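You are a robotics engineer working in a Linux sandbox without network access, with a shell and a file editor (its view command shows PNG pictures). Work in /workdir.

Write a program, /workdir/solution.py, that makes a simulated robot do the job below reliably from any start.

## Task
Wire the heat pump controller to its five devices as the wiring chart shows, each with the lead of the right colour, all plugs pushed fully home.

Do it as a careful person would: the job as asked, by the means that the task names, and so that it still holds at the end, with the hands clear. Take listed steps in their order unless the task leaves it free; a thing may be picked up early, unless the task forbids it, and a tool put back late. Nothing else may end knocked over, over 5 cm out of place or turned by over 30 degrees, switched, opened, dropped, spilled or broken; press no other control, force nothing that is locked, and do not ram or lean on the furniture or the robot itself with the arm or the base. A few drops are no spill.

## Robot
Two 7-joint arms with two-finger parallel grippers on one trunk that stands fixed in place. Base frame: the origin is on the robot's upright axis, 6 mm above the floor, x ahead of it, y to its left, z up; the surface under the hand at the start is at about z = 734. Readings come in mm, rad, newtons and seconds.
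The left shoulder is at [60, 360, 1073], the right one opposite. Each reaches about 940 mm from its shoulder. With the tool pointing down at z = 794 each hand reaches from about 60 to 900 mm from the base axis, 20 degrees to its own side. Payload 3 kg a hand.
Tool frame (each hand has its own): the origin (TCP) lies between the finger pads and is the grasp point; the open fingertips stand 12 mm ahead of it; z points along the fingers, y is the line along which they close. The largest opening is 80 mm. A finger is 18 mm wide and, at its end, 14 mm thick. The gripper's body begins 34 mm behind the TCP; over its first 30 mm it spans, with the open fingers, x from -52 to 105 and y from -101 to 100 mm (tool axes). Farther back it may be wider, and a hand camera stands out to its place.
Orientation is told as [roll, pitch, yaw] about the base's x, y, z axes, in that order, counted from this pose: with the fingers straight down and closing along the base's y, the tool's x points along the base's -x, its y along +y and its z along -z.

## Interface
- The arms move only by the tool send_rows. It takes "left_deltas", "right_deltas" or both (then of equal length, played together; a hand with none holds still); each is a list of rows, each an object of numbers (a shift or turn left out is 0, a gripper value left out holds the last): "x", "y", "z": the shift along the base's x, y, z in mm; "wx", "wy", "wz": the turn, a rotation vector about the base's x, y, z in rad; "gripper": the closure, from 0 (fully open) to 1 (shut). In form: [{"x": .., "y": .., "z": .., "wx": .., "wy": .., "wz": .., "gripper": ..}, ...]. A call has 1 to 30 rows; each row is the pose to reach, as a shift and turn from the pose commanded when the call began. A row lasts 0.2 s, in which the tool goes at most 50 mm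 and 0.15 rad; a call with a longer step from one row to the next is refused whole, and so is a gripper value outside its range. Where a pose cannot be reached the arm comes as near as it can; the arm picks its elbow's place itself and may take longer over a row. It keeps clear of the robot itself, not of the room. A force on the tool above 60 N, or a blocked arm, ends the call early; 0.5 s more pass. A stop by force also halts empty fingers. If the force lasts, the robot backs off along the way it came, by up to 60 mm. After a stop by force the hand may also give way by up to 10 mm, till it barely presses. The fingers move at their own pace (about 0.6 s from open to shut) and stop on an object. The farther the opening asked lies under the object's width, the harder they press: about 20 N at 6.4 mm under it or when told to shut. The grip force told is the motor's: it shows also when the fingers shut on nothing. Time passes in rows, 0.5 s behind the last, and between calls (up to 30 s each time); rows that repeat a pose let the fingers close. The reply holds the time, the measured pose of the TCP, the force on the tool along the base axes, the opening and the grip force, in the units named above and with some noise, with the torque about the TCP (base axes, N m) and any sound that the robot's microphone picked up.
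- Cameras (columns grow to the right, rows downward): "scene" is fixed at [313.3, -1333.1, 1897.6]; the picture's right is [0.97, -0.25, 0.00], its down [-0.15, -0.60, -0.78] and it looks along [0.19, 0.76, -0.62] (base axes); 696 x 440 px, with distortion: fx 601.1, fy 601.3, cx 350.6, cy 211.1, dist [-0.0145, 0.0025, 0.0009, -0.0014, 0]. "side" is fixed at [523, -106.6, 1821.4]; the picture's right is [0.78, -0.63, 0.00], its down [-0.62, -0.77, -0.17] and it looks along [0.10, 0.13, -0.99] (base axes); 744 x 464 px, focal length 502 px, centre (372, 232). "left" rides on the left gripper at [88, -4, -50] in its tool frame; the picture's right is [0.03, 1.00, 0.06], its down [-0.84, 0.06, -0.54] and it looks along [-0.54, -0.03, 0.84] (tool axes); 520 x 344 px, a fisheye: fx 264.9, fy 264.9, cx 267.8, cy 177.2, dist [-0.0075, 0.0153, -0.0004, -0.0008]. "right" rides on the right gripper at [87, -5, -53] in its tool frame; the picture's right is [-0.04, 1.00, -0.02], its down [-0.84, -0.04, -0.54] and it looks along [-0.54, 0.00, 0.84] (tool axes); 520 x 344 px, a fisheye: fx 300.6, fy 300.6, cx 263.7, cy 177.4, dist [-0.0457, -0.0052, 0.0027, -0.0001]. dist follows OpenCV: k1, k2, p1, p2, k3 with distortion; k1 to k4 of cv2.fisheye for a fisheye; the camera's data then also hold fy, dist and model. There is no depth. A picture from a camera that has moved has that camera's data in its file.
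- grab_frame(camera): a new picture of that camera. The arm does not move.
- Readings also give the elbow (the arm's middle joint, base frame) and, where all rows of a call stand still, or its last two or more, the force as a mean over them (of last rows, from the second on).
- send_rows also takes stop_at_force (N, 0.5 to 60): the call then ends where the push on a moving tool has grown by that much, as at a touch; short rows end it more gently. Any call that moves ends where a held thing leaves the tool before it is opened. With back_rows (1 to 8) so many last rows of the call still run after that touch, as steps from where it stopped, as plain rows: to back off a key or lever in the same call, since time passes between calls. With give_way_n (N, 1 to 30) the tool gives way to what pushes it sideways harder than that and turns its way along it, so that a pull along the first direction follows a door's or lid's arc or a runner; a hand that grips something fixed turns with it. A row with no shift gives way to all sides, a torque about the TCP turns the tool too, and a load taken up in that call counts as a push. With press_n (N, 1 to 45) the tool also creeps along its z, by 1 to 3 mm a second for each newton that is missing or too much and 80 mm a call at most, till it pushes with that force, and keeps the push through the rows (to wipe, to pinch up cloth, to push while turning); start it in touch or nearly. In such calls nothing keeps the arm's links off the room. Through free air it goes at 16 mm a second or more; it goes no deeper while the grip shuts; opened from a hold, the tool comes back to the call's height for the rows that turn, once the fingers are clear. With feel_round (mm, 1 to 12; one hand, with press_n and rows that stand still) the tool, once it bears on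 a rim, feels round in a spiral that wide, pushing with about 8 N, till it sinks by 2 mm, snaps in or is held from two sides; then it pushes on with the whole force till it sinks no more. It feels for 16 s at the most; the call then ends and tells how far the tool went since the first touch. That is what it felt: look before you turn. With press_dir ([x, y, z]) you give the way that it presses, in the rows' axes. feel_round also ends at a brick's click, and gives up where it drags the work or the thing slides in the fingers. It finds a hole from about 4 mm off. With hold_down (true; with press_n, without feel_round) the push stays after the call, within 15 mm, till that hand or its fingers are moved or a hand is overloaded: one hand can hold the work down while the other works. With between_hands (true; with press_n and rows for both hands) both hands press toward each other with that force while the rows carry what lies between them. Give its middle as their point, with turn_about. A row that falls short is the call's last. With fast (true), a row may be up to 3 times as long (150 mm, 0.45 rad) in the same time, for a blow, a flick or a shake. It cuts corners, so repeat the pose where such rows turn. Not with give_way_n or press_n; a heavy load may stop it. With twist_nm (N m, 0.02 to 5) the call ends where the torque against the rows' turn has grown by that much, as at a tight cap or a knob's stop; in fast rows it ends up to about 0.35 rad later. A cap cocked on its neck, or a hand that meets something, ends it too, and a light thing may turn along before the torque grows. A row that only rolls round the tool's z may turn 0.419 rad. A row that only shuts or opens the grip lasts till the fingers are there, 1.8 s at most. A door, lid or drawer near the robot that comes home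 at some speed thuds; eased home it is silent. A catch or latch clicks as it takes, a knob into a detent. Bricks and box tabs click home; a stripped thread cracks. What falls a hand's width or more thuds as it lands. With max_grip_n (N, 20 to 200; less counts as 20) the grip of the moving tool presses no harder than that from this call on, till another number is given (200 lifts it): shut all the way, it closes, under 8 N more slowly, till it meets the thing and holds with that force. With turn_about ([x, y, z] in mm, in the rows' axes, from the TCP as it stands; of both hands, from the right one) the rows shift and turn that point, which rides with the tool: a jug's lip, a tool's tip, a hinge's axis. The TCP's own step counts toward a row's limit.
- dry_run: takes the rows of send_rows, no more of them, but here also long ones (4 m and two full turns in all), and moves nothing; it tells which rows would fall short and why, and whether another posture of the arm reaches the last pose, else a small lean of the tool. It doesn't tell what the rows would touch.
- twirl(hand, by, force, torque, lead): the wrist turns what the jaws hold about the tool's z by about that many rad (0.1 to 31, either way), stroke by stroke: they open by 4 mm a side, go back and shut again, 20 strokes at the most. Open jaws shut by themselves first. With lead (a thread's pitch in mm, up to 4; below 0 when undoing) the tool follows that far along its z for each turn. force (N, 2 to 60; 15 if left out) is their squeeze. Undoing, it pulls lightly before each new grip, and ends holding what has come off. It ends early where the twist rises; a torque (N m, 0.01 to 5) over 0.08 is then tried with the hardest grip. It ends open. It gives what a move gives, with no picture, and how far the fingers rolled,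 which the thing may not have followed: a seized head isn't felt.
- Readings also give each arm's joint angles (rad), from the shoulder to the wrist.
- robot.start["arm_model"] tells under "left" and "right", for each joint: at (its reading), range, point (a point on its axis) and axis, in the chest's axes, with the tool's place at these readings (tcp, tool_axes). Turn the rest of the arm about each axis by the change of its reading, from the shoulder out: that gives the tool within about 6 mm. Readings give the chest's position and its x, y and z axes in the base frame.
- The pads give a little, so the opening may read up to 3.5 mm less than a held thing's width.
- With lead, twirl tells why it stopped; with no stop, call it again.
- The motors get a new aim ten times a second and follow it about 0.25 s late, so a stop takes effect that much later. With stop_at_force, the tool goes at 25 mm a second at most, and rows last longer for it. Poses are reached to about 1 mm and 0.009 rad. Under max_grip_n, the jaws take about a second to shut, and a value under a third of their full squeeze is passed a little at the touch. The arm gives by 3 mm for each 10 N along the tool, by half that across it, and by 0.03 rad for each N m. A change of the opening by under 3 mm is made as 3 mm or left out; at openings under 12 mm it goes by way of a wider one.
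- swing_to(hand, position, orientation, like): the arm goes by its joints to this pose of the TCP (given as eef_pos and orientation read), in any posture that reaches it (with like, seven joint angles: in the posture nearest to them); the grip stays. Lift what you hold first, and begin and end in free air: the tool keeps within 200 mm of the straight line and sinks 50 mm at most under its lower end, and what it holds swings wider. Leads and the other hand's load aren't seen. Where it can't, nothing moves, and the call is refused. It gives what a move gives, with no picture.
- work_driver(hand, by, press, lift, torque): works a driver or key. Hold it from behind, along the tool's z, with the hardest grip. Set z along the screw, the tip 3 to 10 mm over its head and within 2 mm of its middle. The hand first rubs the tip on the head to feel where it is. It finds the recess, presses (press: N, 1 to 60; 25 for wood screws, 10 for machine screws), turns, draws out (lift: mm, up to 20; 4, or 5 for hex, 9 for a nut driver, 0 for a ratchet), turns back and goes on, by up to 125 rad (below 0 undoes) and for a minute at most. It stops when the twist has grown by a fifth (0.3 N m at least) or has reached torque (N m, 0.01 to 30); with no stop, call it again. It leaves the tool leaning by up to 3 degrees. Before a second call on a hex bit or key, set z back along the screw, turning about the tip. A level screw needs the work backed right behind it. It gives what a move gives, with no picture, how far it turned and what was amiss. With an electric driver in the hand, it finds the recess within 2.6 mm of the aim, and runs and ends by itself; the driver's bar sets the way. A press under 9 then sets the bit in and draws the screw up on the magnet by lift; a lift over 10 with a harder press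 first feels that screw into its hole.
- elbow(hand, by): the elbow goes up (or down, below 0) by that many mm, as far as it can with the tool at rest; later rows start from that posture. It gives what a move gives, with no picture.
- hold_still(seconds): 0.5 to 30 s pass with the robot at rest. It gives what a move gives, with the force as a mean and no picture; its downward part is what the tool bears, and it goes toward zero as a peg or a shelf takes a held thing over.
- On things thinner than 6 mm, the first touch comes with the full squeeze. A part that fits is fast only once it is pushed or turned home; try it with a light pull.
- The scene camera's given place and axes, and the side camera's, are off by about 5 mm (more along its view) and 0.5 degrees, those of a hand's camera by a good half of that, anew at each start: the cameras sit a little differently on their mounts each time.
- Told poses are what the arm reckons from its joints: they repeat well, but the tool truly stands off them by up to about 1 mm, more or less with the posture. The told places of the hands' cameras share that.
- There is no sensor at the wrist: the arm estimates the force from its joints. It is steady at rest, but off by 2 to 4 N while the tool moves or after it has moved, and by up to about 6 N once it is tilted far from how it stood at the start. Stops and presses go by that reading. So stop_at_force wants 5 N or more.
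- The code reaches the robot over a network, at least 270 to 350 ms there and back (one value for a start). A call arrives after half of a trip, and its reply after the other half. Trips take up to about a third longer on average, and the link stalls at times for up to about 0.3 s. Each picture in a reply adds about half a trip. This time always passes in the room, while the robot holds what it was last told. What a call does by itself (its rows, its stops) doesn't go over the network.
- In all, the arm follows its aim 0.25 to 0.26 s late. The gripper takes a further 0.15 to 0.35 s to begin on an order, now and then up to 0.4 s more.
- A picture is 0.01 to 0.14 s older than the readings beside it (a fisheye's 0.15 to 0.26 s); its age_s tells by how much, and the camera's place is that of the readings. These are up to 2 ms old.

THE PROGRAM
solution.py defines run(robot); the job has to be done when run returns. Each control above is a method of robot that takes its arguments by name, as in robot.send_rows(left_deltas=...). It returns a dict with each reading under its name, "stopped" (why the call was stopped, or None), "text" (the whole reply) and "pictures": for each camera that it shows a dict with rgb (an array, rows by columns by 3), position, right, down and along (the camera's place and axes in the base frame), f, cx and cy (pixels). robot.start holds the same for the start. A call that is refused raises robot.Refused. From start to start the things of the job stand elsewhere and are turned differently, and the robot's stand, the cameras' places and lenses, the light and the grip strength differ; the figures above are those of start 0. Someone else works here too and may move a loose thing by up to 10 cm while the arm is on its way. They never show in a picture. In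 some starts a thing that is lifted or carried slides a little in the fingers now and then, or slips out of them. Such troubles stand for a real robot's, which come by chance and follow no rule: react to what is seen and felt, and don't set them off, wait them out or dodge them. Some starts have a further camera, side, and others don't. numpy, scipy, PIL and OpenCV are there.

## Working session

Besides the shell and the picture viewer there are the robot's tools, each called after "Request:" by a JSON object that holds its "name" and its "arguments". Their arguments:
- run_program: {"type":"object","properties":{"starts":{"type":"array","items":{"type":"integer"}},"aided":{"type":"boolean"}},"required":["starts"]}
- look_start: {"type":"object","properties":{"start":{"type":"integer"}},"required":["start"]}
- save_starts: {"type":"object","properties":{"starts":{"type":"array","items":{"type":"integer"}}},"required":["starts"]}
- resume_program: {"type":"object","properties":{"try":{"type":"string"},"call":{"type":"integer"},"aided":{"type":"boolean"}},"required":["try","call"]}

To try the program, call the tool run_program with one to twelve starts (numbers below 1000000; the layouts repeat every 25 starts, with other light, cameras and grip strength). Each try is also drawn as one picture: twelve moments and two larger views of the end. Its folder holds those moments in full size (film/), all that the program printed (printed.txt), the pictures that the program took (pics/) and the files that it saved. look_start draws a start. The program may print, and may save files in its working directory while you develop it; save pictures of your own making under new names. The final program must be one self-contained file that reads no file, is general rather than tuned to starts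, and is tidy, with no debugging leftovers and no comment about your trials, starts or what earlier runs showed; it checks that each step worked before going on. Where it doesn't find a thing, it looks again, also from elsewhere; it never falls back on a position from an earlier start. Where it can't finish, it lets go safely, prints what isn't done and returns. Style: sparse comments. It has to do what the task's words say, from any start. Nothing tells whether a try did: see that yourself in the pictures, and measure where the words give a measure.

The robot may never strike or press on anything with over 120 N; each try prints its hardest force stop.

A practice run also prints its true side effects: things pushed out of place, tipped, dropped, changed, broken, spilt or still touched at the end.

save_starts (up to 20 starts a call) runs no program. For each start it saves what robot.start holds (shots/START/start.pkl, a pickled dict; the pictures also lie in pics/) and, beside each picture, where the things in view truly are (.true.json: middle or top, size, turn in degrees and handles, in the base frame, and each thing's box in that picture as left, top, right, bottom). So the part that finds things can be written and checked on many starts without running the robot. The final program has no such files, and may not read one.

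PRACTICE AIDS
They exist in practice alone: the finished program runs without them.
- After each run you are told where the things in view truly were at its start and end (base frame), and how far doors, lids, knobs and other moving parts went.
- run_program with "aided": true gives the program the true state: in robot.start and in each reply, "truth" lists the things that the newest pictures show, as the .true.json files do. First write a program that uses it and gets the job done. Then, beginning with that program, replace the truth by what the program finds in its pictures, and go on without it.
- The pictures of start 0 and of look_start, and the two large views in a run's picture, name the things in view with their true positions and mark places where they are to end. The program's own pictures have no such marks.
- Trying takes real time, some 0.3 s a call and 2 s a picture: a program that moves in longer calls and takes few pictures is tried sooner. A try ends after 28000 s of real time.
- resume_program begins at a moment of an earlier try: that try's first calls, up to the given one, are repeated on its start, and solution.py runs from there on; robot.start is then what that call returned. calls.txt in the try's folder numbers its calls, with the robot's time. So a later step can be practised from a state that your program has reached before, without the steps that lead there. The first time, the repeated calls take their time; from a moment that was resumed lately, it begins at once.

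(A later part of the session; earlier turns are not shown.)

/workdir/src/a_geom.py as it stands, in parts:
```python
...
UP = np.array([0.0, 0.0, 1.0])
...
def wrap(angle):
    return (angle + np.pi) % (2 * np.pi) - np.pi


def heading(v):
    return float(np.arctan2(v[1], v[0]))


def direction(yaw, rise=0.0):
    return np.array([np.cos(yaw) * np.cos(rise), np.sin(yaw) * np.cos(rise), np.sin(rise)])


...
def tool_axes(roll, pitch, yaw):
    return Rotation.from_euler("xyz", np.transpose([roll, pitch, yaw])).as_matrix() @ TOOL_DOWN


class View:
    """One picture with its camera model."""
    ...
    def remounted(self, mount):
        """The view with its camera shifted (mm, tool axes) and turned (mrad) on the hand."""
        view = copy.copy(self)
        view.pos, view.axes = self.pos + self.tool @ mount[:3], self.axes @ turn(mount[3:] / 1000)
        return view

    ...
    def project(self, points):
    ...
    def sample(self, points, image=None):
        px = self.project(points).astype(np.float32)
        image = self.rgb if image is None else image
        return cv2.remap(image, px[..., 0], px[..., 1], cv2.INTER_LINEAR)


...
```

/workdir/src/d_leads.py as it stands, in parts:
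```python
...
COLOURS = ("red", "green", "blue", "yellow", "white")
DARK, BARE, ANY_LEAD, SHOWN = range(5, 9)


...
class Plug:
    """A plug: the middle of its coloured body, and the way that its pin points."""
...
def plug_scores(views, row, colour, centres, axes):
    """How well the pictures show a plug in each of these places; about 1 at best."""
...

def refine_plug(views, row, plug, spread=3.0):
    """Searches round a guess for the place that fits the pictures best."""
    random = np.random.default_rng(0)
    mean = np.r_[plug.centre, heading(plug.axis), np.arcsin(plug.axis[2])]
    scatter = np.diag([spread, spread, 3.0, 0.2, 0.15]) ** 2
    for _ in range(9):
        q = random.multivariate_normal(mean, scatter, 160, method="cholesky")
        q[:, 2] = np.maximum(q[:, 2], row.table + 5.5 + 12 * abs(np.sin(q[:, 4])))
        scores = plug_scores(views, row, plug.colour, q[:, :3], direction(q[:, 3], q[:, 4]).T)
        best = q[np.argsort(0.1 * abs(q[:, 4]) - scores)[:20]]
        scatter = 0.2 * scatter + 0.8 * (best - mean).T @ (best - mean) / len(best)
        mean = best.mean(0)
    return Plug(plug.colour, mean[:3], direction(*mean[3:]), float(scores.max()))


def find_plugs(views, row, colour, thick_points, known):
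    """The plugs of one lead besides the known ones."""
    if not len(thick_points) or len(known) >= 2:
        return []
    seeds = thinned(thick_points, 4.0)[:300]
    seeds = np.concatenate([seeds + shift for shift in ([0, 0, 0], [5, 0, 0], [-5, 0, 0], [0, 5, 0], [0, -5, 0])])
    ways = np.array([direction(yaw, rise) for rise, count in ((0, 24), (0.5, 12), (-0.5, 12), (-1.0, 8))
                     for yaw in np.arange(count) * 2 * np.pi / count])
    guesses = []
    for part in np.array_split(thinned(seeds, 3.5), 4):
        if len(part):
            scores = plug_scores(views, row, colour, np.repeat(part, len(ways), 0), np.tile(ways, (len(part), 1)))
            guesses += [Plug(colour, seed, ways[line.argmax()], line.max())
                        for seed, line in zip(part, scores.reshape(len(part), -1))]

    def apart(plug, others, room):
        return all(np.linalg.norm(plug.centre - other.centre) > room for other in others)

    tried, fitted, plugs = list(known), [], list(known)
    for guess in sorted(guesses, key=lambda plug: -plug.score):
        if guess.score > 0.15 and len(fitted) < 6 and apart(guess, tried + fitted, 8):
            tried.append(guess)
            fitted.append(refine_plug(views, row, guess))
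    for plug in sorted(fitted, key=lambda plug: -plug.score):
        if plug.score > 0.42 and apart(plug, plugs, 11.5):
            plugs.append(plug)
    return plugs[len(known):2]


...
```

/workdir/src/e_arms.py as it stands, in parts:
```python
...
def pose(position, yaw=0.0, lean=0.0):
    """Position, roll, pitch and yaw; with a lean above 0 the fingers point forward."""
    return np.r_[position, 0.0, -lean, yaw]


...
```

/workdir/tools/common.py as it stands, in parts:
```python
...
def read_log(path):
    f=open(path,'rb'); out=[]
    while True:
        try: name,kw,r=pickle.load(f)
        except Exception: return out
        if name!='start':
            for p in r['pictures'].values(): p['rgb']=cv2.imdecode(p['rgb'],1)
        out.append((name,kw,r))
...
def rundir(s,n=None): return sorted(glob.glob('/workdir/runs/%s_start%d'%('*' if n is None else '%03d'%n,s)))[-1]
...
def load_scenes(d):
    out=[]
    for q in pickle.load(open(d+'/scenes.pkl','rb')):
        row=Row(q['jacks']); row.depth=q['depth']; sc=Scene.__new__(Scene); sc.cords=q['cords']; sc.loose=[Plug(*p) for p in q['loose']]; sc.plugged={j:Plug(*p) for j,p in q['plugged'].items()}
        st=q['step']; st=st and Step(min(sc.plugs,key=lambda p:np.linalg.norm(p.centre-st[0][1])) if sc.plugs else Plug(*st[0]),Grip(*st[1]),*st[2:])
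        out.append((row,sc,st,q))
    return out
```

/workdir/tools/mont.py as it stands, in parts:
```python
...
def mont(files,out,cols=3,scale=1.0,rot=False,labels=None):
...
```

View /workdir/tmp/a.png

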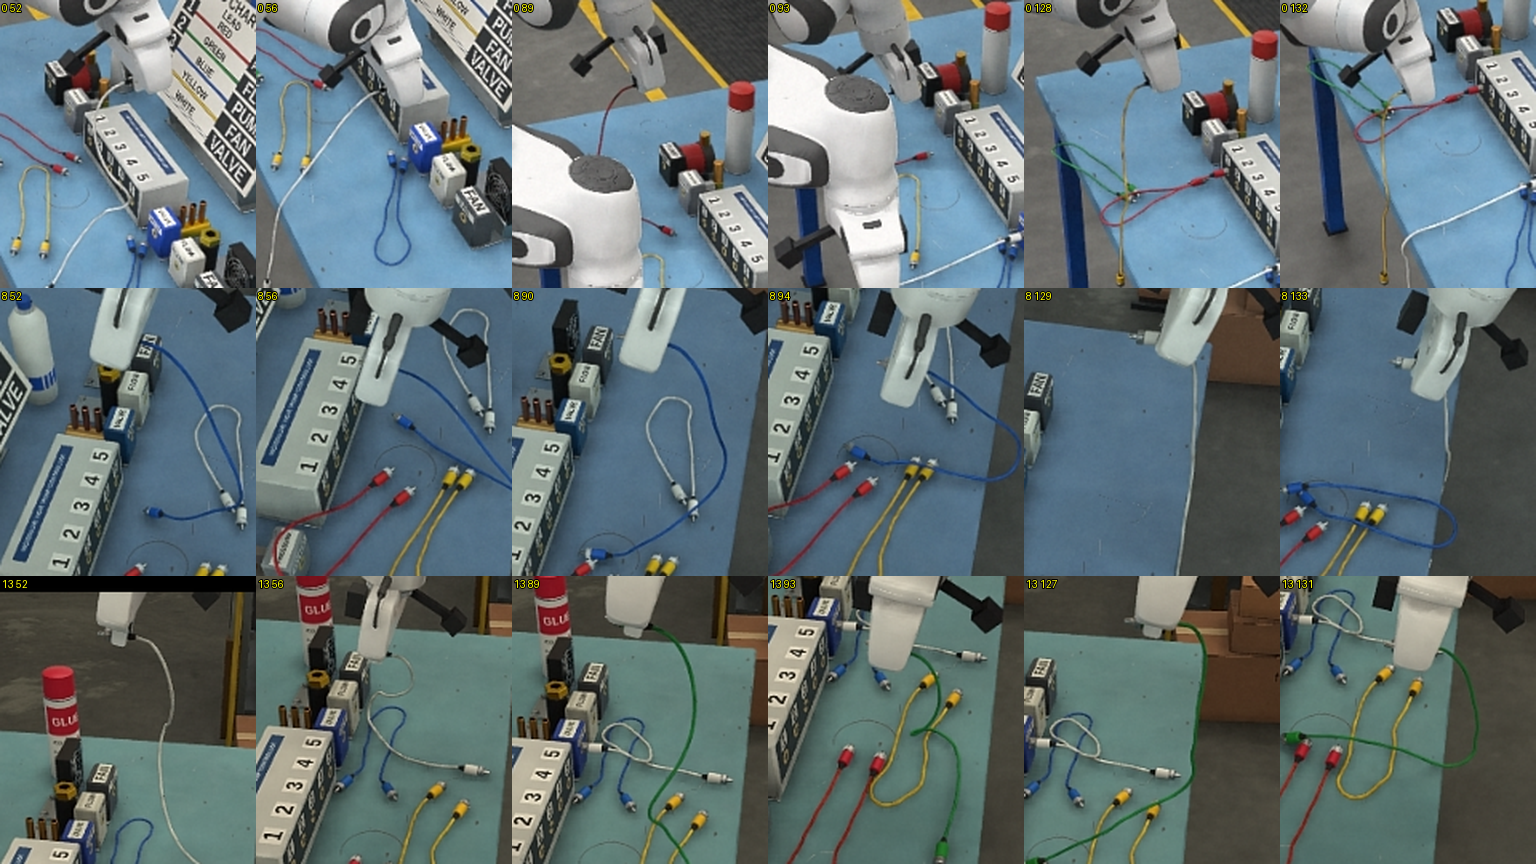

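```bash
cd /workdir && for s in 0 8 13; do echo == $s; grep -v -E 'jackfit|chart|pre-grasp|gripped|inhand|  down \[ ?-?[0-9]\.|still|stopped in' runs/011_start$s/out.txt | sed -E 's/L \[.*\]\] //; s/, /,/g' | awk '/^    (up|down|grip|turned|in) /{sub(/^ +/,""); printf "%s | ", $0; next}{print ""; print}' | grep -v '^$' | cut -c1-900; done
```

```text
== 0
[38 15s] STEP 0 t=56 in 0 loose 10 white at gap 112 side -215 h 8 hd 85 rise 0.00 right jack 7 cost 0.4/0.8 open 24 lean 0.18
grip [112,-217,15] 85 B [217,-239,7] 97 90 | up [112,-232,80] 85 B [217,-239,7] 97 90 | up [111,-271,170] 85 B [223,-238,7] 101 90 | up [110,-307,250] 85 B [230,-238,7] 108 90 | up [110,-317,300] 85 B [229,-237,8] -158 87 | up [110,-317,350] 85 B [226,-241,12] -154 71 | up [110,-317,400] 85 B [218,-256,15] -127 56 | turned [60,-190,380] 0 B [219,-238,14] -126 59 | down [60,-190,300] 0 B [235,-234,7] 34 90 | down [60,-190,250] 0 B [258,-232,7] -89 89 | down [60,-190,200] 0 B [289,-199,-200] 130 8 | down [60,-190,150] 0 B [236,-188,-240] 111 7 | down [60,-190,110] 0 B [242,-188,-262] 112 5 | down [80,-190,95] 0 B [249,-187,-279] 122 7 | 
      [63] ['heard: snap']
[63 15s]   pushed -0.19405130487200403 [-12.7  -4.4   1.3] ['snap']
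[64 15s]   pressed 4.653221595172098 [-19.57  -5.73   1.71] ['snap'] 13.3
in [17,-190,50] 0 B [252,-184,-248] 96 4 | 
[75 17s] STEP 1 t=118 in 1 loose 8 red at gap 74 side 77 h 7 hd -57 rise 0.00 left jack 2 cost 1.1/1.3 open 39 lean 0.18
grip [77,82,15] -24 B [32,98,7] -52 90 | up [83,96,80] -24 B [32,98,7] -52 90 | up [99,131,170] -24 B [31,99,8] -41 90 | up [113,163,250] -24 B [29,101,8] -33 86 | up [117,173,300] -24 B [29,106,11] 47 73 | up [117,172,350] -24 B [34,113,14] 62 57 | up [116,173,400] -24 B [46,128,16] 113 53 | turned [130,96,380] 0 B [63,130,15] 128 54 | down [129,96,300] 0 B [67,126,12] 92 69 | down [129,96,250] 0 B [68,128,8] 91 89 | down [130,96,201] 0 B [68,123,8] 9 86 | down [130,95,150] 0 B [69,117,8] 10 87 | down [130,95,110] 0 B [71,114,7] 8 90 | down [80,96,94] 0 B [71,117,8] 8 87 | 
      [100] ['heard: snap']
[100 17s]   pushed -0.8114968239468066 [-11.3   0.7   0. ] ['snap']
[101 17s]   pressed 7.238859833644522 [-19.12   1.59   0.1 ] ['snap'] 13.6
in [18,95,50] 0 B [47,129,7] 4 90 | 
[112 19s] STEP 2 t=177 in 2 loose 7 yellow at gap 229 side -113 h 7 hd -121 rise 0.00 right jack 5 cost 1.0/1.7 open 33 lean 0.18
grip [226,-109,15] 217 B [188,-146,7] -120 90 | up [220,-96,80] 217 B [188,-146,7] -120 90 | up [205,-59,170] 217 B [183,-151,7] -122 90 | up [190,-27,250] 217 B [178,-154,7] 58 90 | up [186,-18,300] 217 B [177,-150,8] -21 89 | up [187,-18,350] 217 B [173,-140,11] -21 73 | up [186,-18,400] 217 B [158,-102,15] 7 56 | turned [200,-48,380] 0 B [255,-103,-79] -162 4 | down [200,-47,300] 0 B [256,-74,-162] -165 2 | down [200,-48,250] 0 B [260,-43,-212] -169 5 | down [200,-48,200] 0 B [253,-10,-260] -175 11 | down [200,-48,150] 0 B [260,-77,-312] -169 2 | down [200,-48,110] 0 B [259,-69,-352] -167 2 | down [80,-48,95] 0 B [253,-53,-281] 112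 6 | 
[139 19s]   pushed -1.1150001053556422 [-1.8 -1.4 -2.7] ['snap']
[140 19s]   pressed 4.904109209958877 [-18.05  -7.08   0.61] ['snap'] 13.3
in [19,-48,50] 0 B [253,-43,-251] 94 5 | 
[151 21s] STEP 3 t=248 in 3 loose 5 green at gap 178 side 153 h 7 hd -78 rise 0.00 left jack 3 cost 1.2/1.8 open 33 lean 0.18
== 8
[38 15s] STEP 0 t=56 in 0 loose 10 blue at gap 107 side -118 h 7 hd 61 rise 0.00 right jack 4 cost 0.6/1.1 open 24 lean 0.26
grip [108,-121,16] 60 B [57,-67,7] 95 90 | up [106,-136,80] 60 B [57,-67,7] 95 90 | up [102,-176,170] 60 B [51,-67,7] 95 90 | up [99,-211,250] 60 B [45,-68,7] -92 90 | up [98,-220,300] 60 B [46,-68,7] -17 90 | up [98,-220,350] 61 B [48,-68,10] -11 76 | up [98,-220,400] 61 B [45,-80,13] -78 60 | turned [60,0,380] 0 B [61,-73,13] -118 61 | down [60,0,300] 0 B [65,-70,7] 151 90 | down [60,-1,250] 0 B [65,-70,7] 151 90 | down [61,0,201] 0 B [64,-69,7] -28 90 | down [61,0,150] 0 B [61,-66,7] -21 90 | down [60,0,110] 0 B [59,-61,7] -20 90 | down [80,0,95] 0 B [59,-61,7] -10 90 | 
[63 15s]   pushed -6.075642634155082 [ 2.1  1.  -0.7] []
[64 15s]   pressed -4.760412905202975 [-7.61 -1.22 -0.38] [] 12.7
in [60,-1,20] 1 B [59,-62,7] 1 90 | 
[76 17s] STEP 1 t=126 in 0 loose 10 blue at gap 64 side -62 h 6 hd 2 rise 0.00 right jack 4 cost 0.5/0.8 open 24 lean 0.26
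grip [67,-61,16] 1 B [51,-3,10] -6 78 | up [83,-60,80] 1 B [51,-2,10] -11 77 | up [122,-55,170] 1 B [52,6,8] -18 87 | up [157,-51,250] 1 B [51,9,8] -21 90 | up [166,-49,300] 1 B [51,11,7] -14 90 | up [166,-49,350] 1 B [53,12,7] -176 90 | up [166,-50,400] 1 B [63,11,11] 178 74 | turned [130,0,380] 0 B [68,14,8] 178 86 | down [130,0,300] 0 B [69,10,7] -177 90 | down [130,0,250] 0 B [68,7,7] -14 90 | down [130,0,200] 0 B [69,5,8] -19 90 | down [131,-1,150] 0 B [69,3,8] -20 86 | down [130,0,110] 0 B [72,-3,10] -20 76 | down [80,0,95] 0 B [72,-3,10] -21 76 | 
[101 17s]   pushed -7.146789427059423 [-0.4  1.2 -1. ] []
[102 17s]   pressed -4.7530407028828865 [-9.34 -1.06  0.97] [] 12.7
in [58,1,29] -1 B [68,7,7] -40 90 | 
[114 20s] STEP 2 t=194 in 0 loose 10 white at gap 160 side -123 h 7 hd 123 rise 0.00 right jack 6 cost 2.1/2.6 open 33 lean 0.34
grip [154,-131,16] 144 B [260,-129,6] 133 87 | up [149,-145,80] 144 B [260,-129,6] 133 87 | up [135,-182,170] 144 B [266,-132,2] 153 74 | up [123,-216,250] 144 B [304,-204,-151] -52 19 | up [120,-225,300] 144 B [260,-233,-120] -50 2 | up [120,-225,350] 144 B [263,-245,-74] -54 5 B [135,-215,341] 146 90 | up [120,-225,400] 144 B [266,-247,-28] -57 20 | turned [200,-95,380] 0 B [259,-93,-82] 174 2 B [181,-95,371] 2 90 | down [200,-95,300] 0 B [257,-87,-163] 170 3 B [181,-95,291] 2 90 | down [200,-94,250] 0 B [256,-88,-212] 168 3 B [181,-94,241] 2 90 | down [200,-94,200] 0 B [245,-83,-262] 159 3 B [181,-94,191] 2 90 | down [200,-95,150] 0 B [256,-88,-311] 164 3 B [181,-94,141] 2 90 | down [200,-94,110] 0 B [260,-87,-348] 165 3 B [181,-94,101] 2 90 | down [80,-95,95] 0 B [243,-91,-272] 98 4 B [62,-95,86] 2 90 | 
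[140 20s]   pushed -12.766846911959622 [-3.  -0.4  0.9] []
      [141] ['the right tool went since the first touch: [4.8,0.0,-1.4]']
[141 20s]   pressed -8.063857854670811 [-9.08 -0.38  1.49] [] 12.4
in [60,-94,26] 0 B [257,-93,-268] 86 3 B [42,-95,15] 0 82 | 
[153 23s] STEP 3 t=279 in 0 loose 9 white at gap 47 side -91 h 7 hd -24 rise 0.00 right jack 6 cost 0.6/0.8 open 28 lean 0.26
== 13
[38 15s] STEP 0 t=56 in 0 loose 10 white at gap 125 side -164 h 7 hd 123 rise 0.00 right jack 7 cost 0.5/0.9 open 24 lean 0.18
grip [123,-166,15] 123 B [214,-171,8] 125 90 | up [121,-181,80] 123 B [214,-171,8] 124 90 | up [113,-220,170] 123 B [219,-174,8] 122 90 | up [106,-254,250] 123 B [223,-177,8] -58 90 | up [105,-264,300] 123 B [223,-176,10] -145 84 | up [105,-263,350] 123 B [225,-174,14] -143 67 | up [105,-264,400] 123 B [218,-182,16] -84 56 | turned [60,-190,380] 0 B [200,-183,15] -168 59 | down [60,-190,300] 0 B [196,-190,8] -16 90 | down [60,-190,250] 0 B [196,-190,8] -15 90 | down [60,-190,200] 0 B [200,-188,8] -10 90 | down [60,-190,150] 0 B [209,-187,8] -4 90 | down [60,-190,110] 0 B [210,-193,8] -3 90 | down [80,-190,95] 0 B [210,-193,8] -3 90 | 
[63 15s]   pushed -5.889291640712181 [-2.4 -0.9  0.8] []
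[64 15s]   pressed -1.131518614875868 [-9.58 -0.34  0.42] ['snap'] 13.4
in [23,-191,54] 0 B [210,-193,8] -5 90 | 
[75 17s] STEP 1 t=128 in 1 loose 9 green at gap 117 side 280 h 7 hd -72 rise 0.00 left jack 3 cost 0.3/1.1 open 24 lean 0.18
grip [118,282,15] -72 B [223,224,8] -63 90 | up [126,295,80] -72 B [223,224,8] -63 90 | up [148,328,170] -72 B [229,220,8] -72 90 | up [166,358,250] -72 B [235,220,8] -84 90 | up [172,366,301] -72 B [234,220,9] -177 87 | up [172,366,350] -72 B [234,217,13] -178 72 | up [172,366,400] -72 B [233,224,16] 138 56 | turned [130,49,379] 0 B [223,191,11] 96 78 | down [130,49,300] 0 B [211,191,8] 95 90 | down [130,49,250] 0 B [211,191,8] 95 90 | down [130,49,200] 0 B [207,191,8] -91 90 | down [130,50,150] 0 B [202,192,8] -96 90 | down [130,49,109] 0 B [202,192,8] -96 90 | down [80,49,95] 0 B [202,192,8] -96 90 | 
[100 17s]   pushed -10.720364903623421 [-0.5 -1.3 -1.7] []
      [101] ['the left tool went since the first touch: [3.5,-1.6,-7.9]']
[101 18s]   pressed -6.9021267522408785 [-8.48  0.47 -0.69] [] 13.4
in [53,48,31] 0 B [190,191,8] -94 90 | 
[113 20s] STEP 2 t=208 in 1 loose 9 green at gap 190 side 186 h 7 hd 87 rise 0.00 left jack 3 cost 0.4/1.1 open 24 lean 0.18
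grip [189,184,15] 87 B [29,52,12] 24 79 | up [190,169,80] 87 B [29,52,12] 20 79 | up [190,129,170] 87 B [29,51,12] 6 78 | up [190,94,250] 87 B [29,54,11] 82 79 | up [190,83,300] 86 B [30,54,11] 111 79 | up [190,84,350] 87 B [33,56,12] 172 75 | up [190,83,400] 87 B [40,53,15] 162 59 | turned [199,49,379] 0 B [53,43,17] 81 54 | down [200,50,300] 0 B [48,42,15] 69 60 | down [200,49,250] 0 B [49,36,15] 11 61 | down [200,49,201] 0 B [48,36,15] 12 63 | down [200,49,150] 0 B [95,23,9] -16 90 | down [201,49,111] 0 B [109,17,9] -18 88 | down [80,49,95] 0 B [108,20,9] -29 90 | 
[138 20s]   pushed -2.281310603485663 [ 3.7 -3.6 -2.9] []
[139 20s]   pressed 1.131831222788829 [-10.03  -1.59  -1.03] ['snap'] 13.4
in [21,48,53] 0 B [108,20,8] -31 90 | 
[150 22s] STEP 3 t=273 in 2 loose 8 yellow at gap 150 side -122 h 7 hd -118 rise 0.00 left jack 5 cost 0.8/1.3 open 24 lean 0.26
```

```bash
cd /workdir && cat > tools/pushes.py <<'E'
exec(open('/workdir/tools/common.py').read())
for a in sys.argv[1:]:
    n,s=map(int,a.split(':')); d=rundir(s,n); L=read_log(d+'/log.pkl'); Q=load_scenes(d); row=Q[0][0]
    for k,(name,kw,r) in enumerate(L):
        if 'press_n' in kw:
            st=[q for q in Q if q[3]['n']<k][-1][2]; h=st.grip.hand; out=[]
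            for j in (k-2,k-1,k):
                q=L[j][2]; tcp=np.array(q[h+'_eef_pos']); T=[t for t in q['truth'] if t['name']==st.plug.colour+' plug']
                if not T: continue
                t=min(T,key=lambda t:np.linalg.norm(t['centre']-tcp)); B=np.c_[row.normal,-row.right,UP]
                c=(t['centre']-row.jacks[st.jack])@B
                out.append('%5.1f %4.1f %4.1f t%d y%d (%4.1f) F%3.0f'%(*c,90-t['tilt'],np.degrees(wrap(2*(np.radians(t['yaw']+90)-row.yaw))/2),(t['centre']-tcp)@row.normal,np.array(q[h+'_wrist_force'])@row.normal))
            print(s,k,'|'.join(out),'%.1fs'%(r['time_s']-L[k-1][2]['time_s']),'feel' if 'feel_round' in kw else '',r.get('heard',''),'G%.0f'%r[h+'_gripper_force'])
E
python3 tools/pushes.py 11:8 11:13 10:23 10:31; python3 - <<'E'
exec(open('/workdir/tools/common.py').read())
L=read_log(rundir(8)+'/log.pkl')
for k in (63,64): print([l for l in L[k][2]['text'].split('\n') if not l.startswith(('left','chest'))])
E
```

```text
8 64 -29.4 -1.5  0.2 t-2 y0 ( 8.7) F  0|-19.4 -1.3 -0.8 t-2 y0 ( 9.2) F  2|-18.4 -2.2  0.2 t0 y1 ( 8.9) F -1 8.8s feel  G60
8 102 -31.4 -0.5  1.2 t-3 y0 ( 7.5) F  1|-22.4 -0.3  0.2 t-2 y0 ( 7.5) F -0|-19.4 -0.3 -1.8 t-4 y-1 ( 8.1) F -1 8.4s feel  G59
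8 141 -26.4 -0.9  1.2 t0 y2 (19.4) F -2|-23.5  0.2  1.2 t-1 y1 (18.8) F -3|-19.4 -0.7  0.2 t0 y-1 (18.1) F -6 17.3s feel  G59
13 64 -31.1 -1.0  0.6 t-1 y0 ( 6.9) F -1|-21.0 -1.2 -0.4 t-1 y0 ( 7.5) F -2|-17.0 -1.8  0.6 t2 y0 ( 6.8) F  8 8.5s feel snap G42
13 101 -30.5 -0.2  1.8 t-9 y0 ( 8.1) F  0|-24.5  0.3  0.8 t-9 y0 ( 8.9) F -0|-21.3 -1.5 -5.2 t-15 y0 ( 8.2) F -8 17.3s feel  G42
13 139 -31.6  0.7  0.8 t0 y27 ( 6.5) F -0|-18.4 -1.2  0.8 t0 y-30 ( 6.6) F  4|-15.4 -1.0  0.8 t0 y-75 ( 6.2) F -3 4.6s feel snap G41
23 48 -22.2  1.0  1.8 t1 y0 (20.7) F -3|-16.2  0.8  0.8 t1 y0 (20.4) F  5|-14.3 -0.2  0.8 t0 y2 (14.9) F -1 7.2s feel snap G25
23 69 -25.7  2.1  2.7 t1 y1 (16.0) F -1|-16.8 -0.1  1.7 t2 y0 (15.8) F  5|-14.8 -0.1  0.7 t0 y2 (15.4) F  1 6.1s feel snap G25
23 91 -28.4  1.3  3.7 t0 y0 (10.1) F  0|-18.4  0.1  0.7 t0 y0 ( 9.9) F  2|-14.4  0.0  0.7 t0 y0 ( 9.2) F -3 9.1s feel snap G25
23 113 -31.9 -0.7  2.9 t0 y0 ( 8.4) F -1|-16.9 -1.0  0.9 t1 y0 ( 8.4) F  5|-14.9 -1.0  0.9 t1 y0 ( 7.8) F -1 6.4s feel snap G25
23 151 -30.0 -0.4  2.9 t-2 y0 ( 8.0) F -0|-19.0  0.3 -0.1 t-1 y0 ( 7.8) F -1|-18.0  0.3  1.9 t3 y0 ( 7.8) F -8 17.4s feel  G26
23 190 -29.4  1.5  1.9 t-3 y0 ( 8.7) F -0|-17.4  0.3 -0.1 t-2 y0 ( 8.3) F  3|-14.4  0.2  0.9 t0 y0 ( 7.7) F  1 8.3s feel snap G25
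23 211 -30.3 -0.4  3.2 t0 y0 ( 9.1) F -1|-17.2  0.3  1.2 t1 y0 ( 8.8) F  2|-16.3 -0.7  2.2 t3 y0 ( 8.0) F -6 17.4s feel  G25
23 267 -29.5  0.0  2.9 t3 y-3 ( 8.3) F -2|-17.5  0.8  1.9 t3 y-3 ( 7.6) F  3|-14.5  0.7  1.9 t3 y-3 ( 7.2) F -3 16.8s feel snap G25
23 323 -29.5 -0.6  1.7 t6 y0 (13.2) F -1|-21.4  0.2  1.7 t6 y0 (13.3) F -0|-17.4  0.1  2.7 t6 y-1 (13.1) F -3 10.9s feel  G25
23 345 -32.5  2.5  2.6 t6 y6 ( 5.6) F -1|-18.6  0.2  2.6 t6 y6 ( 5.4) F  0|-18.6  0.2  2.6 t7 y9 ( 5.2) F  1 9.4s feel  G25
23 383 -31.5 -0.6  1.7 t4 y0 ( 6.5) F -1|-17.4  0.1  2.7 t4 y0 ( 7.2) F  1|-16.4  0.1  1.7 t3 y0 ( 6.4) F -4 17.5s feel  G25
31 66 -30.2 -0.8  1.2 t0 y0 ( 7.9) F  1|-15.2 -0.0  0.2 t1 y0 ( 7.7) F-10|-14.2 -1.1  0.2 t1 y0 ( 8.6) F-28 1.8s   G39
31 121 -31.1 -0.5  0.1 t4 y0 ( 6.7) F -0|-16.1 -0.7  1.1 t4 y0 ( 7.6) F  5|-14.1 -0.8  1.1 t4 y0 ( 7.6) F -1 4.5s feel snap G39
31 142 -30.4 -0.5  1.2 t0 y0 ( 8.3) F -1|-16.4 -0.8  0.2 t0 y0 ( 7.7) F  7|-14.4 -0.8  0.2 t1 y0 ( 8.3) F-28 1.8s   G39
31 163 -30.7  0.1  0.5 t0 y1 ( 8.1) F -1|-18.7 -1.1  0.5 t1 y0 ( 7.6) F -0|-14.7 -1.1  0.5 t1 y0 ( 8.1) F -2 2.9s feel snap G38
31 186 -30.0  0.3  1.2 t0 y0 ( 9.1) F -1|-17.0 -0.9  0.2 t0 y0 ( 9.0) F  7|-15.0 -0.9  0.2 t1 y0 ( 8.8) F -1 2.6s feel snap G39
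31 225 -30.9  0.1  1.7 t0 y0 ( 7.1) F  0|-18.9 -1.1  0.7 t1 y0 ( 6.6) F -1|-18.9 -1.1  0.7 t0 y0 ( 6.6) F -8 17.4s feel  G39
31 247 -31.9  0.1 -0.3 t1 y46 ( 7.5) F -1|-21.9 -1.0 -0.3 t1 y56 ( 7.9) F -2|-14.9 -1.1  0.7 t3 y70 ( 7.4) F -1 5.2s feel snap G39
31 302 -31.7 -0.6  1.2 t0 y0 ( 6.2) F -0|-16.7 -0.8  0.2 t0 y0 ( 6.2) F  8|-14.7 -0.9  0.2 t0 y0 ( 6.4) F-28 1.9s   G39
31 341 -32.6  0.6 -0.0 t-1 y-80 ( 5.4) F -2|-15.6 -0.7 -1.0 t-1 y-71 ( 5.9) F -8|-14.6 -0.7 -1.0 t-1 y-56 ( 5.7) F-29 1.8s   G38
['time_s: 100.0', 'right_eef_pos: [768.8, 3.1, 792.5]', 'right_orientation: [-0.004, -0.257, -0.014]', 'right_wrist_force: [2.1, 1.0, -0.7]', 'right_ft_torque: [0.03, 0.2, -0.17]', 'right_grip_width: 12.7', 'right_gripper_force: 59.1', 'right_joint angles: [0.175, 1.14, 0.487, 1.157, -0.787, 0.792, 0.894]', 'right_elbow: [366.0, -267.1, 1139.0]', "right joints allow a turn about the tool's z of: [1.745, -4.538]", "stopped in row 7 (right hand): the force on the tool changed by as much as was asked; the commanded pose now lies on the row's line, as far along as the tool got"]
['time_s: 108.8', 'right_eef_pos: [770.1, 2.3, 793.8]', 'right_orientation: [-0.012, -0.218, 0.007]', 'right_wrist_force: [-0.6, -1.5, -0.7]', 'right_mean force: [-7.61, -1.22, -0.38]', 'right_ft_torque: [0.13, 0.13, -0.3]', 'right_grip_width: 12.7', 'right_gripper_force: 59.5', 'right_joint angles: [0.183, 1.157, 0.492, 1.11, -0.744, 0.846, 0.827]', 'right_elbow: [366.1, -264.1, 1132.9]', "right joints allow a turn about the tool's z of: [1.745, -4.538]", 'the right tool went since the first touch: [1.2, -0.7, 1.2]', 'stopped in row 5 (right hand): it sank and bears again, or is held from two sides; the commanded pose is now the measured one']
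```

```bash
cd /workdir
cat > tmp/w3.py <<'E'
exec(open('tools/common.py').read())
D=[]
for n,s in ((10,0),(10,23),(10,31),(11,0),(11,8),(11,13)):
    d=rundir(s,n); L=read_log(d+'/log.pkl'); Q=load_scenes(d); row=Q[0][0]; M=Q[0][3]['mounts']
    for l in open(d+'/out.txt'):
        if 'inhand' in l:
            k=int(l[1:].split()[0]); st=[q for q in Q if q[3]['n']<k][-1][2]; h=st.grip.hand; r=L[k-1][2]
            v=View(L[k][2]['pictures'][h]); v.hand=h; v.tcp=np.array(r[h+'_eef_pos']); v.tool=tool_axes(*r[h+'_orientation']); v.opening=r[h+'_grip_width']; v=v.remounted(M[h])
            T=[t for t in L[k][2]['truth'] if t['name']==st.plug.colour+' plug']
            if not T: continue
            t=min(T,key=lambda t:np.linalg.norm(t['centre']-v.tcp))
            D.append(dict(id='%d %d %d'%(n,s,k),view=v,row=row,step=st,t=t))
pickle.dump(D,open('tmp/inhand.pkl','wb')); print(len(D))
ims=[]
for q in D[::3][:16]:
    c=q['view'].project(q['view'].tcp).astype(int); ims.append(np.pad(q['view'].rgb,((0,80),(0,0),(0,0)))[c[1]-40:c[1]+70,c[0]-40:c[0]+40])
mont(ims,'tmp/a.png',8,2.4,labels=[q['id'] for q in D[::3][:16]])
E
python3 tmp/w3.py
```

```text
37
```

View /workdir/tmp/a.png

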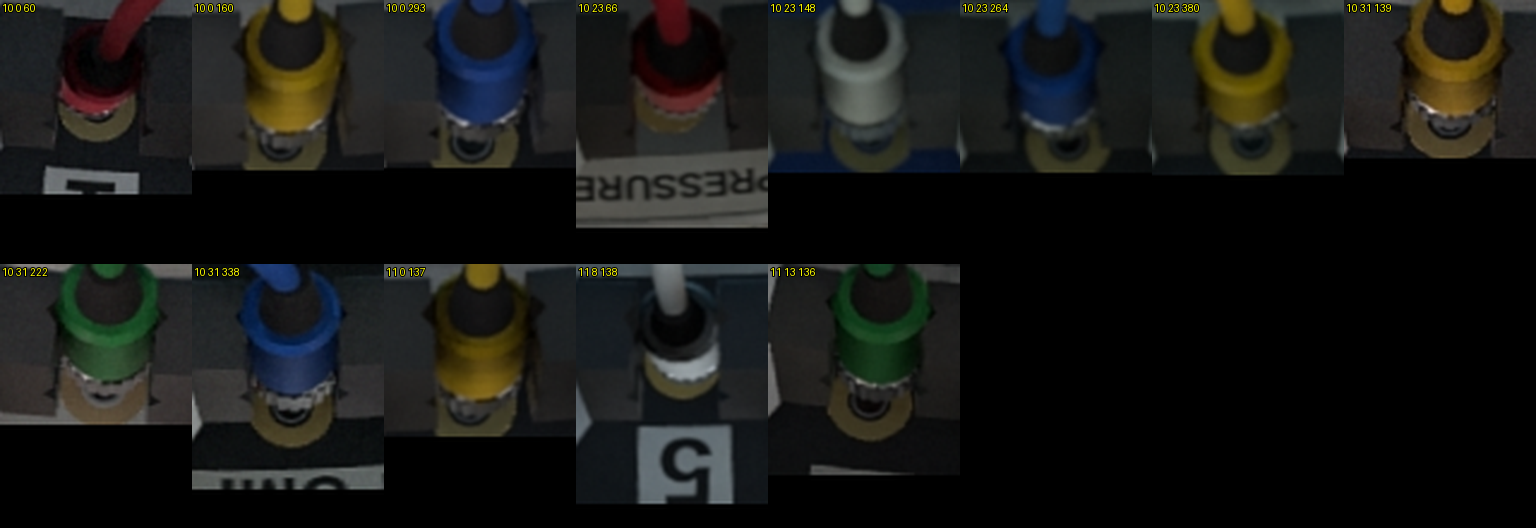

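```bash
cd /workdir && python3 - <<'E'
import re
p='src/d_leads.py'; s=open(p).read()
old=s[s.index('def refine_plug'):s.index('def find_plugs')]
new='''def search(rate, guess, spreads):
    """The parameters round a guess that are rated best, and their rating."""
    random = np.random.default_rng(0)
    mean, scatter = np.asarray(guess, float), np.diag(spreads) ** 2
    for _ in range(9):
        trials = random.multivariate_normal(mean, scatter, 160, method="cholesky")
        ratings = rate(trials)
        best = trials[np.argsort(-ratings)[:20]]
        scatter = 0.2 * scatter + 0.8 * (best - mean).T @ (best - mean) / len(best)
        mean = best.mean(0)
    return mean, float(ratings.max())


def refine_plug(views, row, plug):
    def rate(q):
        q[:, 2] = np.maximum(q[:, 2], row.table + 5.5 + 12 * abs(np.sin(q[:, 4])))
        return plug_scores(views, row, plug.colour, q[:, :3], direction(q[:, 3], q[:, 4]).T) - 0.1 * abs(q[:, 4])

    q, rating = search(rate, np.r_[plug.centre, heading(plug.axis), np.arcsin(plug.axis[2])], [3, 3, 3, 0.2, 0.15])
    return Plug(plug.colour, q[:3], direction(*q[3:]), rating + 0.1 * abs(q[4]))


def held_plug(view, row, guess):
    """The plug between the pads, from the outline of its coloured body."""
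    tint = np.log(np.float32(view.rgb) + 10) @ np.float32(TINTS[guess.colour])
    rims = [(-9.6, 7.0, angle, 1) for angle in np.linspace(-np.pi - 0.2, 0.2, 16) if abs(np.cos(angle)) > 0.4]
    rims += [(10.25, 7.0, angle, 1) for angle in np.linspace(0, np.pi, 14)]
    rims += [(-10.25, 4.5, angle, -1) for angle in np.linspace(-0.2, np.pi + 0.2, 12)]
    along, radius, angle, outward = np.array(rims).T[..., None]

    def places(q):
        return guess.centre + q[..., :3] @ [row.normal, row.right, UP], direction(row.yaw + 0 * q[..., 3], q[..., 3]).T

    def rate(q):
        centres, axes = (part[:, None] for part in places(q))
        radial = np.cos(angle) * row.right + np.sin(angle) * np.cross(row.right, axes)
        edges = 0.0
        for width in (0.5, 1.2):
            on, off = (view.sample(centres + row.scale * (along * axes + (radius + step) * radial), tint)
                       for step in (-width * outward, width * outward))
            edges = edges + np.tanh((on - off) / 0.5).mean(1) / 2
        return edges - 0.01 * ((q / [5, 1, 3, 0.12]) ** 2).sum(1)

    q, rating = search(rate, search(rate, np.zeros(4), [5, 0.7, 2.5, 0.08])[0], [2, 0.3, 0.7, 0.05])
    return Plug(guess.colour, *places(q), rating)


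'''
s=s.replace(old,new)
s=s.replace('DARK, BARE, ANY_LEAD, SHOWN = range(5, 9)\n','''TINTS = {"red": (1, -1, 0), "green": (-1, 1, 0), "blue": (-1, 0, 1), "yellow": (0.5, 0.5, -1), "white": (0.3, 0.3, 0.4)}
DARK, BARE, ANY_LEAD, SHOWN = range(5, 9)
''')
open(p,'w').write(s)
E
cat > tmp/w4.py <<'E'
exec(open('tools/common.py').read())
D=pickle.load(open('tmp/inhand.pkl','rb')); E=[]
for q in D:
    v,row,st,t=q['view'],q['row'],q['step'],q['t']; g=st.grip
    held=(g.point-g.pose[:3])@tool_axes(*g.pose[3:])*[1,0,1]; c=v.tcp+v.tool@held+((st.plug.centre-g.point)@st.plug.axis)*row.normal
    p=held_plug(v,row,Plug(st.plug.colour,c,row.normal)); B=np.c_[row.normal,-row.right,UP]
    ax=direction(row.yaw,np.radians(t['tilt']-90)); tip=t['centre']+24.2*row.scale*ax
    e=(p.centre+28.7*row.scale*p.axis-tip)@B; e0=(c+28.7*row.scale*row.normal-tip)@B
    E.append(np.r_[e,np.degrees(np.arcsin(p.axis[2]))-(t['tilt']-90),e0])
    if abs(e[0])>2 or abs(e[2]+0.6)>1 or p.score<0.3 or abs(E[-1][3])>2.5: print(q['id'],st.plug.colour,'%.2f'%p.score,E[-1].round(1),t['tilt']-90,'%.3f'%row.scale,t['size'],v.opening)
print(np.mean(E,0),np.std(E,0))
E
python3 tmp/w4.py
```

```text
10 0 137 white 0.83 [ 0.5  0.9  0.6  1.5 -0.6  0.2 -0.2] -2 0.997 [14.0, 14.0, 47.0] 13.3
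10 0 314 blue 0.80 [-0.9  0.6  0.6 -0.4 -1.2  0.3  1. ] -5 0.997 [14.0, 14.0, 47.0] 13.3
10 23 66 red 0.73 [-1.5 -1.5 -5.9 -8.2 -5.5 -2.3 -1.6] -1 1.009 [14.0, 14.0, 48.0] 13.3
10 23 88 yellow 0.92 [ 1.9 -1.  -2.2 -0.5 -2.9 -1.3 -2.4] 0 1.009 [14.0, 14.0, 48.0] 13.5
10 23 110 yellow 0.92 [ 0.3 -0.1 -2.5 -1.6 -0.2  0.5 -2.2] 0 1.009 [14.0, 14.0, 48.0] 13.5
10 23 187 green 0.85 [ 0.9 -0.7 -1.8 -2.2 -0.7 -1.6 -2.7] 3 1.009 [14.0, 14.0, 48.0] 13.5
10 23 208 green 0.76 [ 1.3  0.2 -1.9 -0.5 -0.7  1.2 -2.7] 0 1.009 [14.0, 14.0, 48.0] 13.5
10 23 264 blue 0.89 [ 0.3 -0.5 -3.2 -2.7 -1.7  0.2 -0. ] -3 1.009 [14.0, 14.0, 48.0] 13.5
10 23 320 yellow 0.82 [ 1.4 -0.1 -2.5 -2.6 -1.5  0.5  0.9] -6 1.009 [14.0, 14.0, 48.0] 13.5
10 23 380 yellow 0.92 [ 0.9 -0.1 -2.  -1.9 -0.   1.   0.6] -4 1.009 [14.0, 14.0, 48.0] 13.5
10 31 118 red 0.87 [ 0.1  1.2  0.5 -0.6 -0.1  0.3  2. ] -4 1.002 [14.0, 14.0, 48.0] 13.0
10 31 139 yellow 0.90 [ 2.1  0.8 -1.6 -1.2 -0.9 -0.3 -0.2] 0 1.002 [14.0, 14.0, 48.0] 13.0
10 31 338 blue 0.88 [-2.2  0.5  0.4 -1.6  0.1  0.   0.6] 1 1.002 [14.0, 14.0, 48.0] 13.0
11 0 61 white 0.82 [ 1.4  0.4  1.2  1.7  0.  -0.5  0.7] -2 0.997 [14.0, 14.0, 47.0] 13.3
11 0 137 yellow 0.89 [ 2.  -0.  -0.6  0.2 -1.8 -0.4 -1.5] 0 0.997 [14.0, 14.0, 47.0] 13.3
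11 8 61 blue 0.90 [ 2.1  2.1 -0.3 -0.2 -1.6  1.4 -0.3] 2 0.985 [14.0, 14.0, 47.0] 12.7
11 8 99 blue 0.92 [ 2.2  1.2 -1.2 -1.   0.   0.9 -2. ] 3 0.985 [14.0, 14.0, 47.0] 12.7
11 8 138 white 0.59 [-2.8  0.7  2.7  2.4 -4.7  0.4 -0.3] 0 0.985 [14.0, 14.0, 47.0] 12.4
11 13 61 white 0.80 [ 0.9  2.   0.7  1.  -0.3  1.4 -0.3] 1 1.028 [14.0, 14.0, 49.0] 13.4
11 13 98 green 0.74 [ 2.6  1.3 -2.4 -2.5 -1.  -0.3 -4.6] 9 1.028 [14.0, 14.0, 49.0] 13.4
11 13 136 green 0.81 [ 2.9  1.1 -2.  -0.8  1.3 -0.3 -0.5] 0 1.028 [14.0, 14.0, 49.0] 13.4
[ 0.75  0.44 -0.97 -0.91 -1.22  0.02 -0.59] [1.32 0.84 1.43 1.69 1.98 0.84 1.4 ]
```

```bash
cd /workdir && cat > tools/seated.py <<'E'
exec(open('/workdir/tools/common.py').read())
import re
for a in sys.argv[1:]:
    n,s=map(int,a.split(':')); d=rundir(s,n); L=read_log(d+'/log.pkl'); Q=load_scenes(d); row=Q[0][0]; W=Q[0][3]['wiring']; H={}; empty=[]
    for l in open(d+'/out.txt'):
        if 'jackfit' in l:
            k=int(l[1:].split()[0]); c=l.split()[3]; fits=eval(l[l.index('[('):])
            T=[t for j in range(k-8,k+1) for t in L[j][2].get('truth',[]) if t['name']==c+' plug']
            for j,(sc,gap) in zip(W[c],fits):
                t=min(T,key=lambda t:np.linalg.norm(t['centre']-row.jacks[j]),default=None)
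                if t and np.linalg.norm(t['centre']-row.jacks[j])<26: H.setdefault((c[0],j),[]).append('%d/%.1f/%.0f'%(100*sc,gap-row.gap(row.jacks[j]),(row.jacks[j]-t['centre'])@row.normal))
                else: empty.append(sc)
    print(a,'scale %.3f'%row.scale,'empty max',sorted(empty)[-3:])
    for k,v in H.items(): print('  ',*k,*v[:9])
E
python3 tools/seated.py 10:0 10:23 11:13
```

```text
10:0 scale 0.997 empty max [-0.02, -0.02, -0.02]
   r 2 84/19.5/15 86/20.0/15 83/19.5/15 83/19.5/15 87/20.0/15 86/20.0/15 85/20.0/15 86/20.0/15 87/19.5/15
   r 1 93/19.5/15 93/19.5/15 94/19.5/15 95/19.5/15 94/19.5/15 95/19.5/15 95/19.5/15 95/19.5/15 94/19.5/15
   w 7 72/19.5/15 69/19.5/15 65/19.5/15 68/19.0/15 60/19.5/15 62/19.5/15 62/19.5/15 60/19.5/15 64/19.5/15
   y 5 86/20.0/15 84/20.0/15 85/19.5/15 84/19.5/15 85/19.5/15 84/19.5/15 85/19.5/15 83/19.5/15 83/19.5/15
   y 9 92/19.5/15 92/19.5/15 92/20.0/15 92/19.5/15 92/19.5/15 91/20.0/15 92/20.0/15 92/19.5/15
   g 3 85/20.0/15 85/20.0/15 84/20.0/15 86/20.0/15
   b 4 71/20.0/15 73/20.0/15
   b 0 78/20.5/14
10:23 scale 1.009 empty max [-0.04, -0.04, -0.03]
   r 2 86/20.0/14 85/20.5/14 83/20.5/14 85/20.5/14 85/21.0/14 81/20.5/14 83/20.5/14 82/21.0/14 82/21.0/14
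   r 1 90/20.0/15 91/20.0/15 88/20.0/15 89/20.0/15 88/20.0/15 87/20.0/15 88/20.5/15 90/20.0/15 86/20.5/15
   y 5 84/20.0/14 79/20.0/14 77/20.0/14 74/20.0/14 75/20.0/14 72/20.0/14 73/20.0/14 60/21.0/14 60/21.0/14
   y 9 81/20.0/15 80/20.0/15 56/20.5/15 57/20.5/15 63/20.0/15 59/20.0/15 65/20.5/15 75/20.5/15 76/20.5/15
   g 3 70/20.5/14 79/20.5/14 81/21.0/14 78/21.0/14 81/21.0/14 80/21.0/14 80/21.0/14 81/21.5/14 80/21.0/14
   g 8 87/21.5/16 90/22.5/16 59/24.5/17 78/24.0/17 78/24.0/17 86/24.0/17 87/24.0/17 85/24.0/17 88/24.0/17
   b 4 72/20.0/14 73/20.0/14 66/20.0/14 72/20.5/14 67/20.0/14 65/20.5/14 67/20.5/14
   b 0 72/22.5/19 70/22.5/19 71/22.5/19
11:13 scale 1.028 empty max [-0.01, -0.0, 0.0]
   w 7 65/21.0/17 66/21.0/17 66/21.0/17
   g 3 80/21.0/15
```

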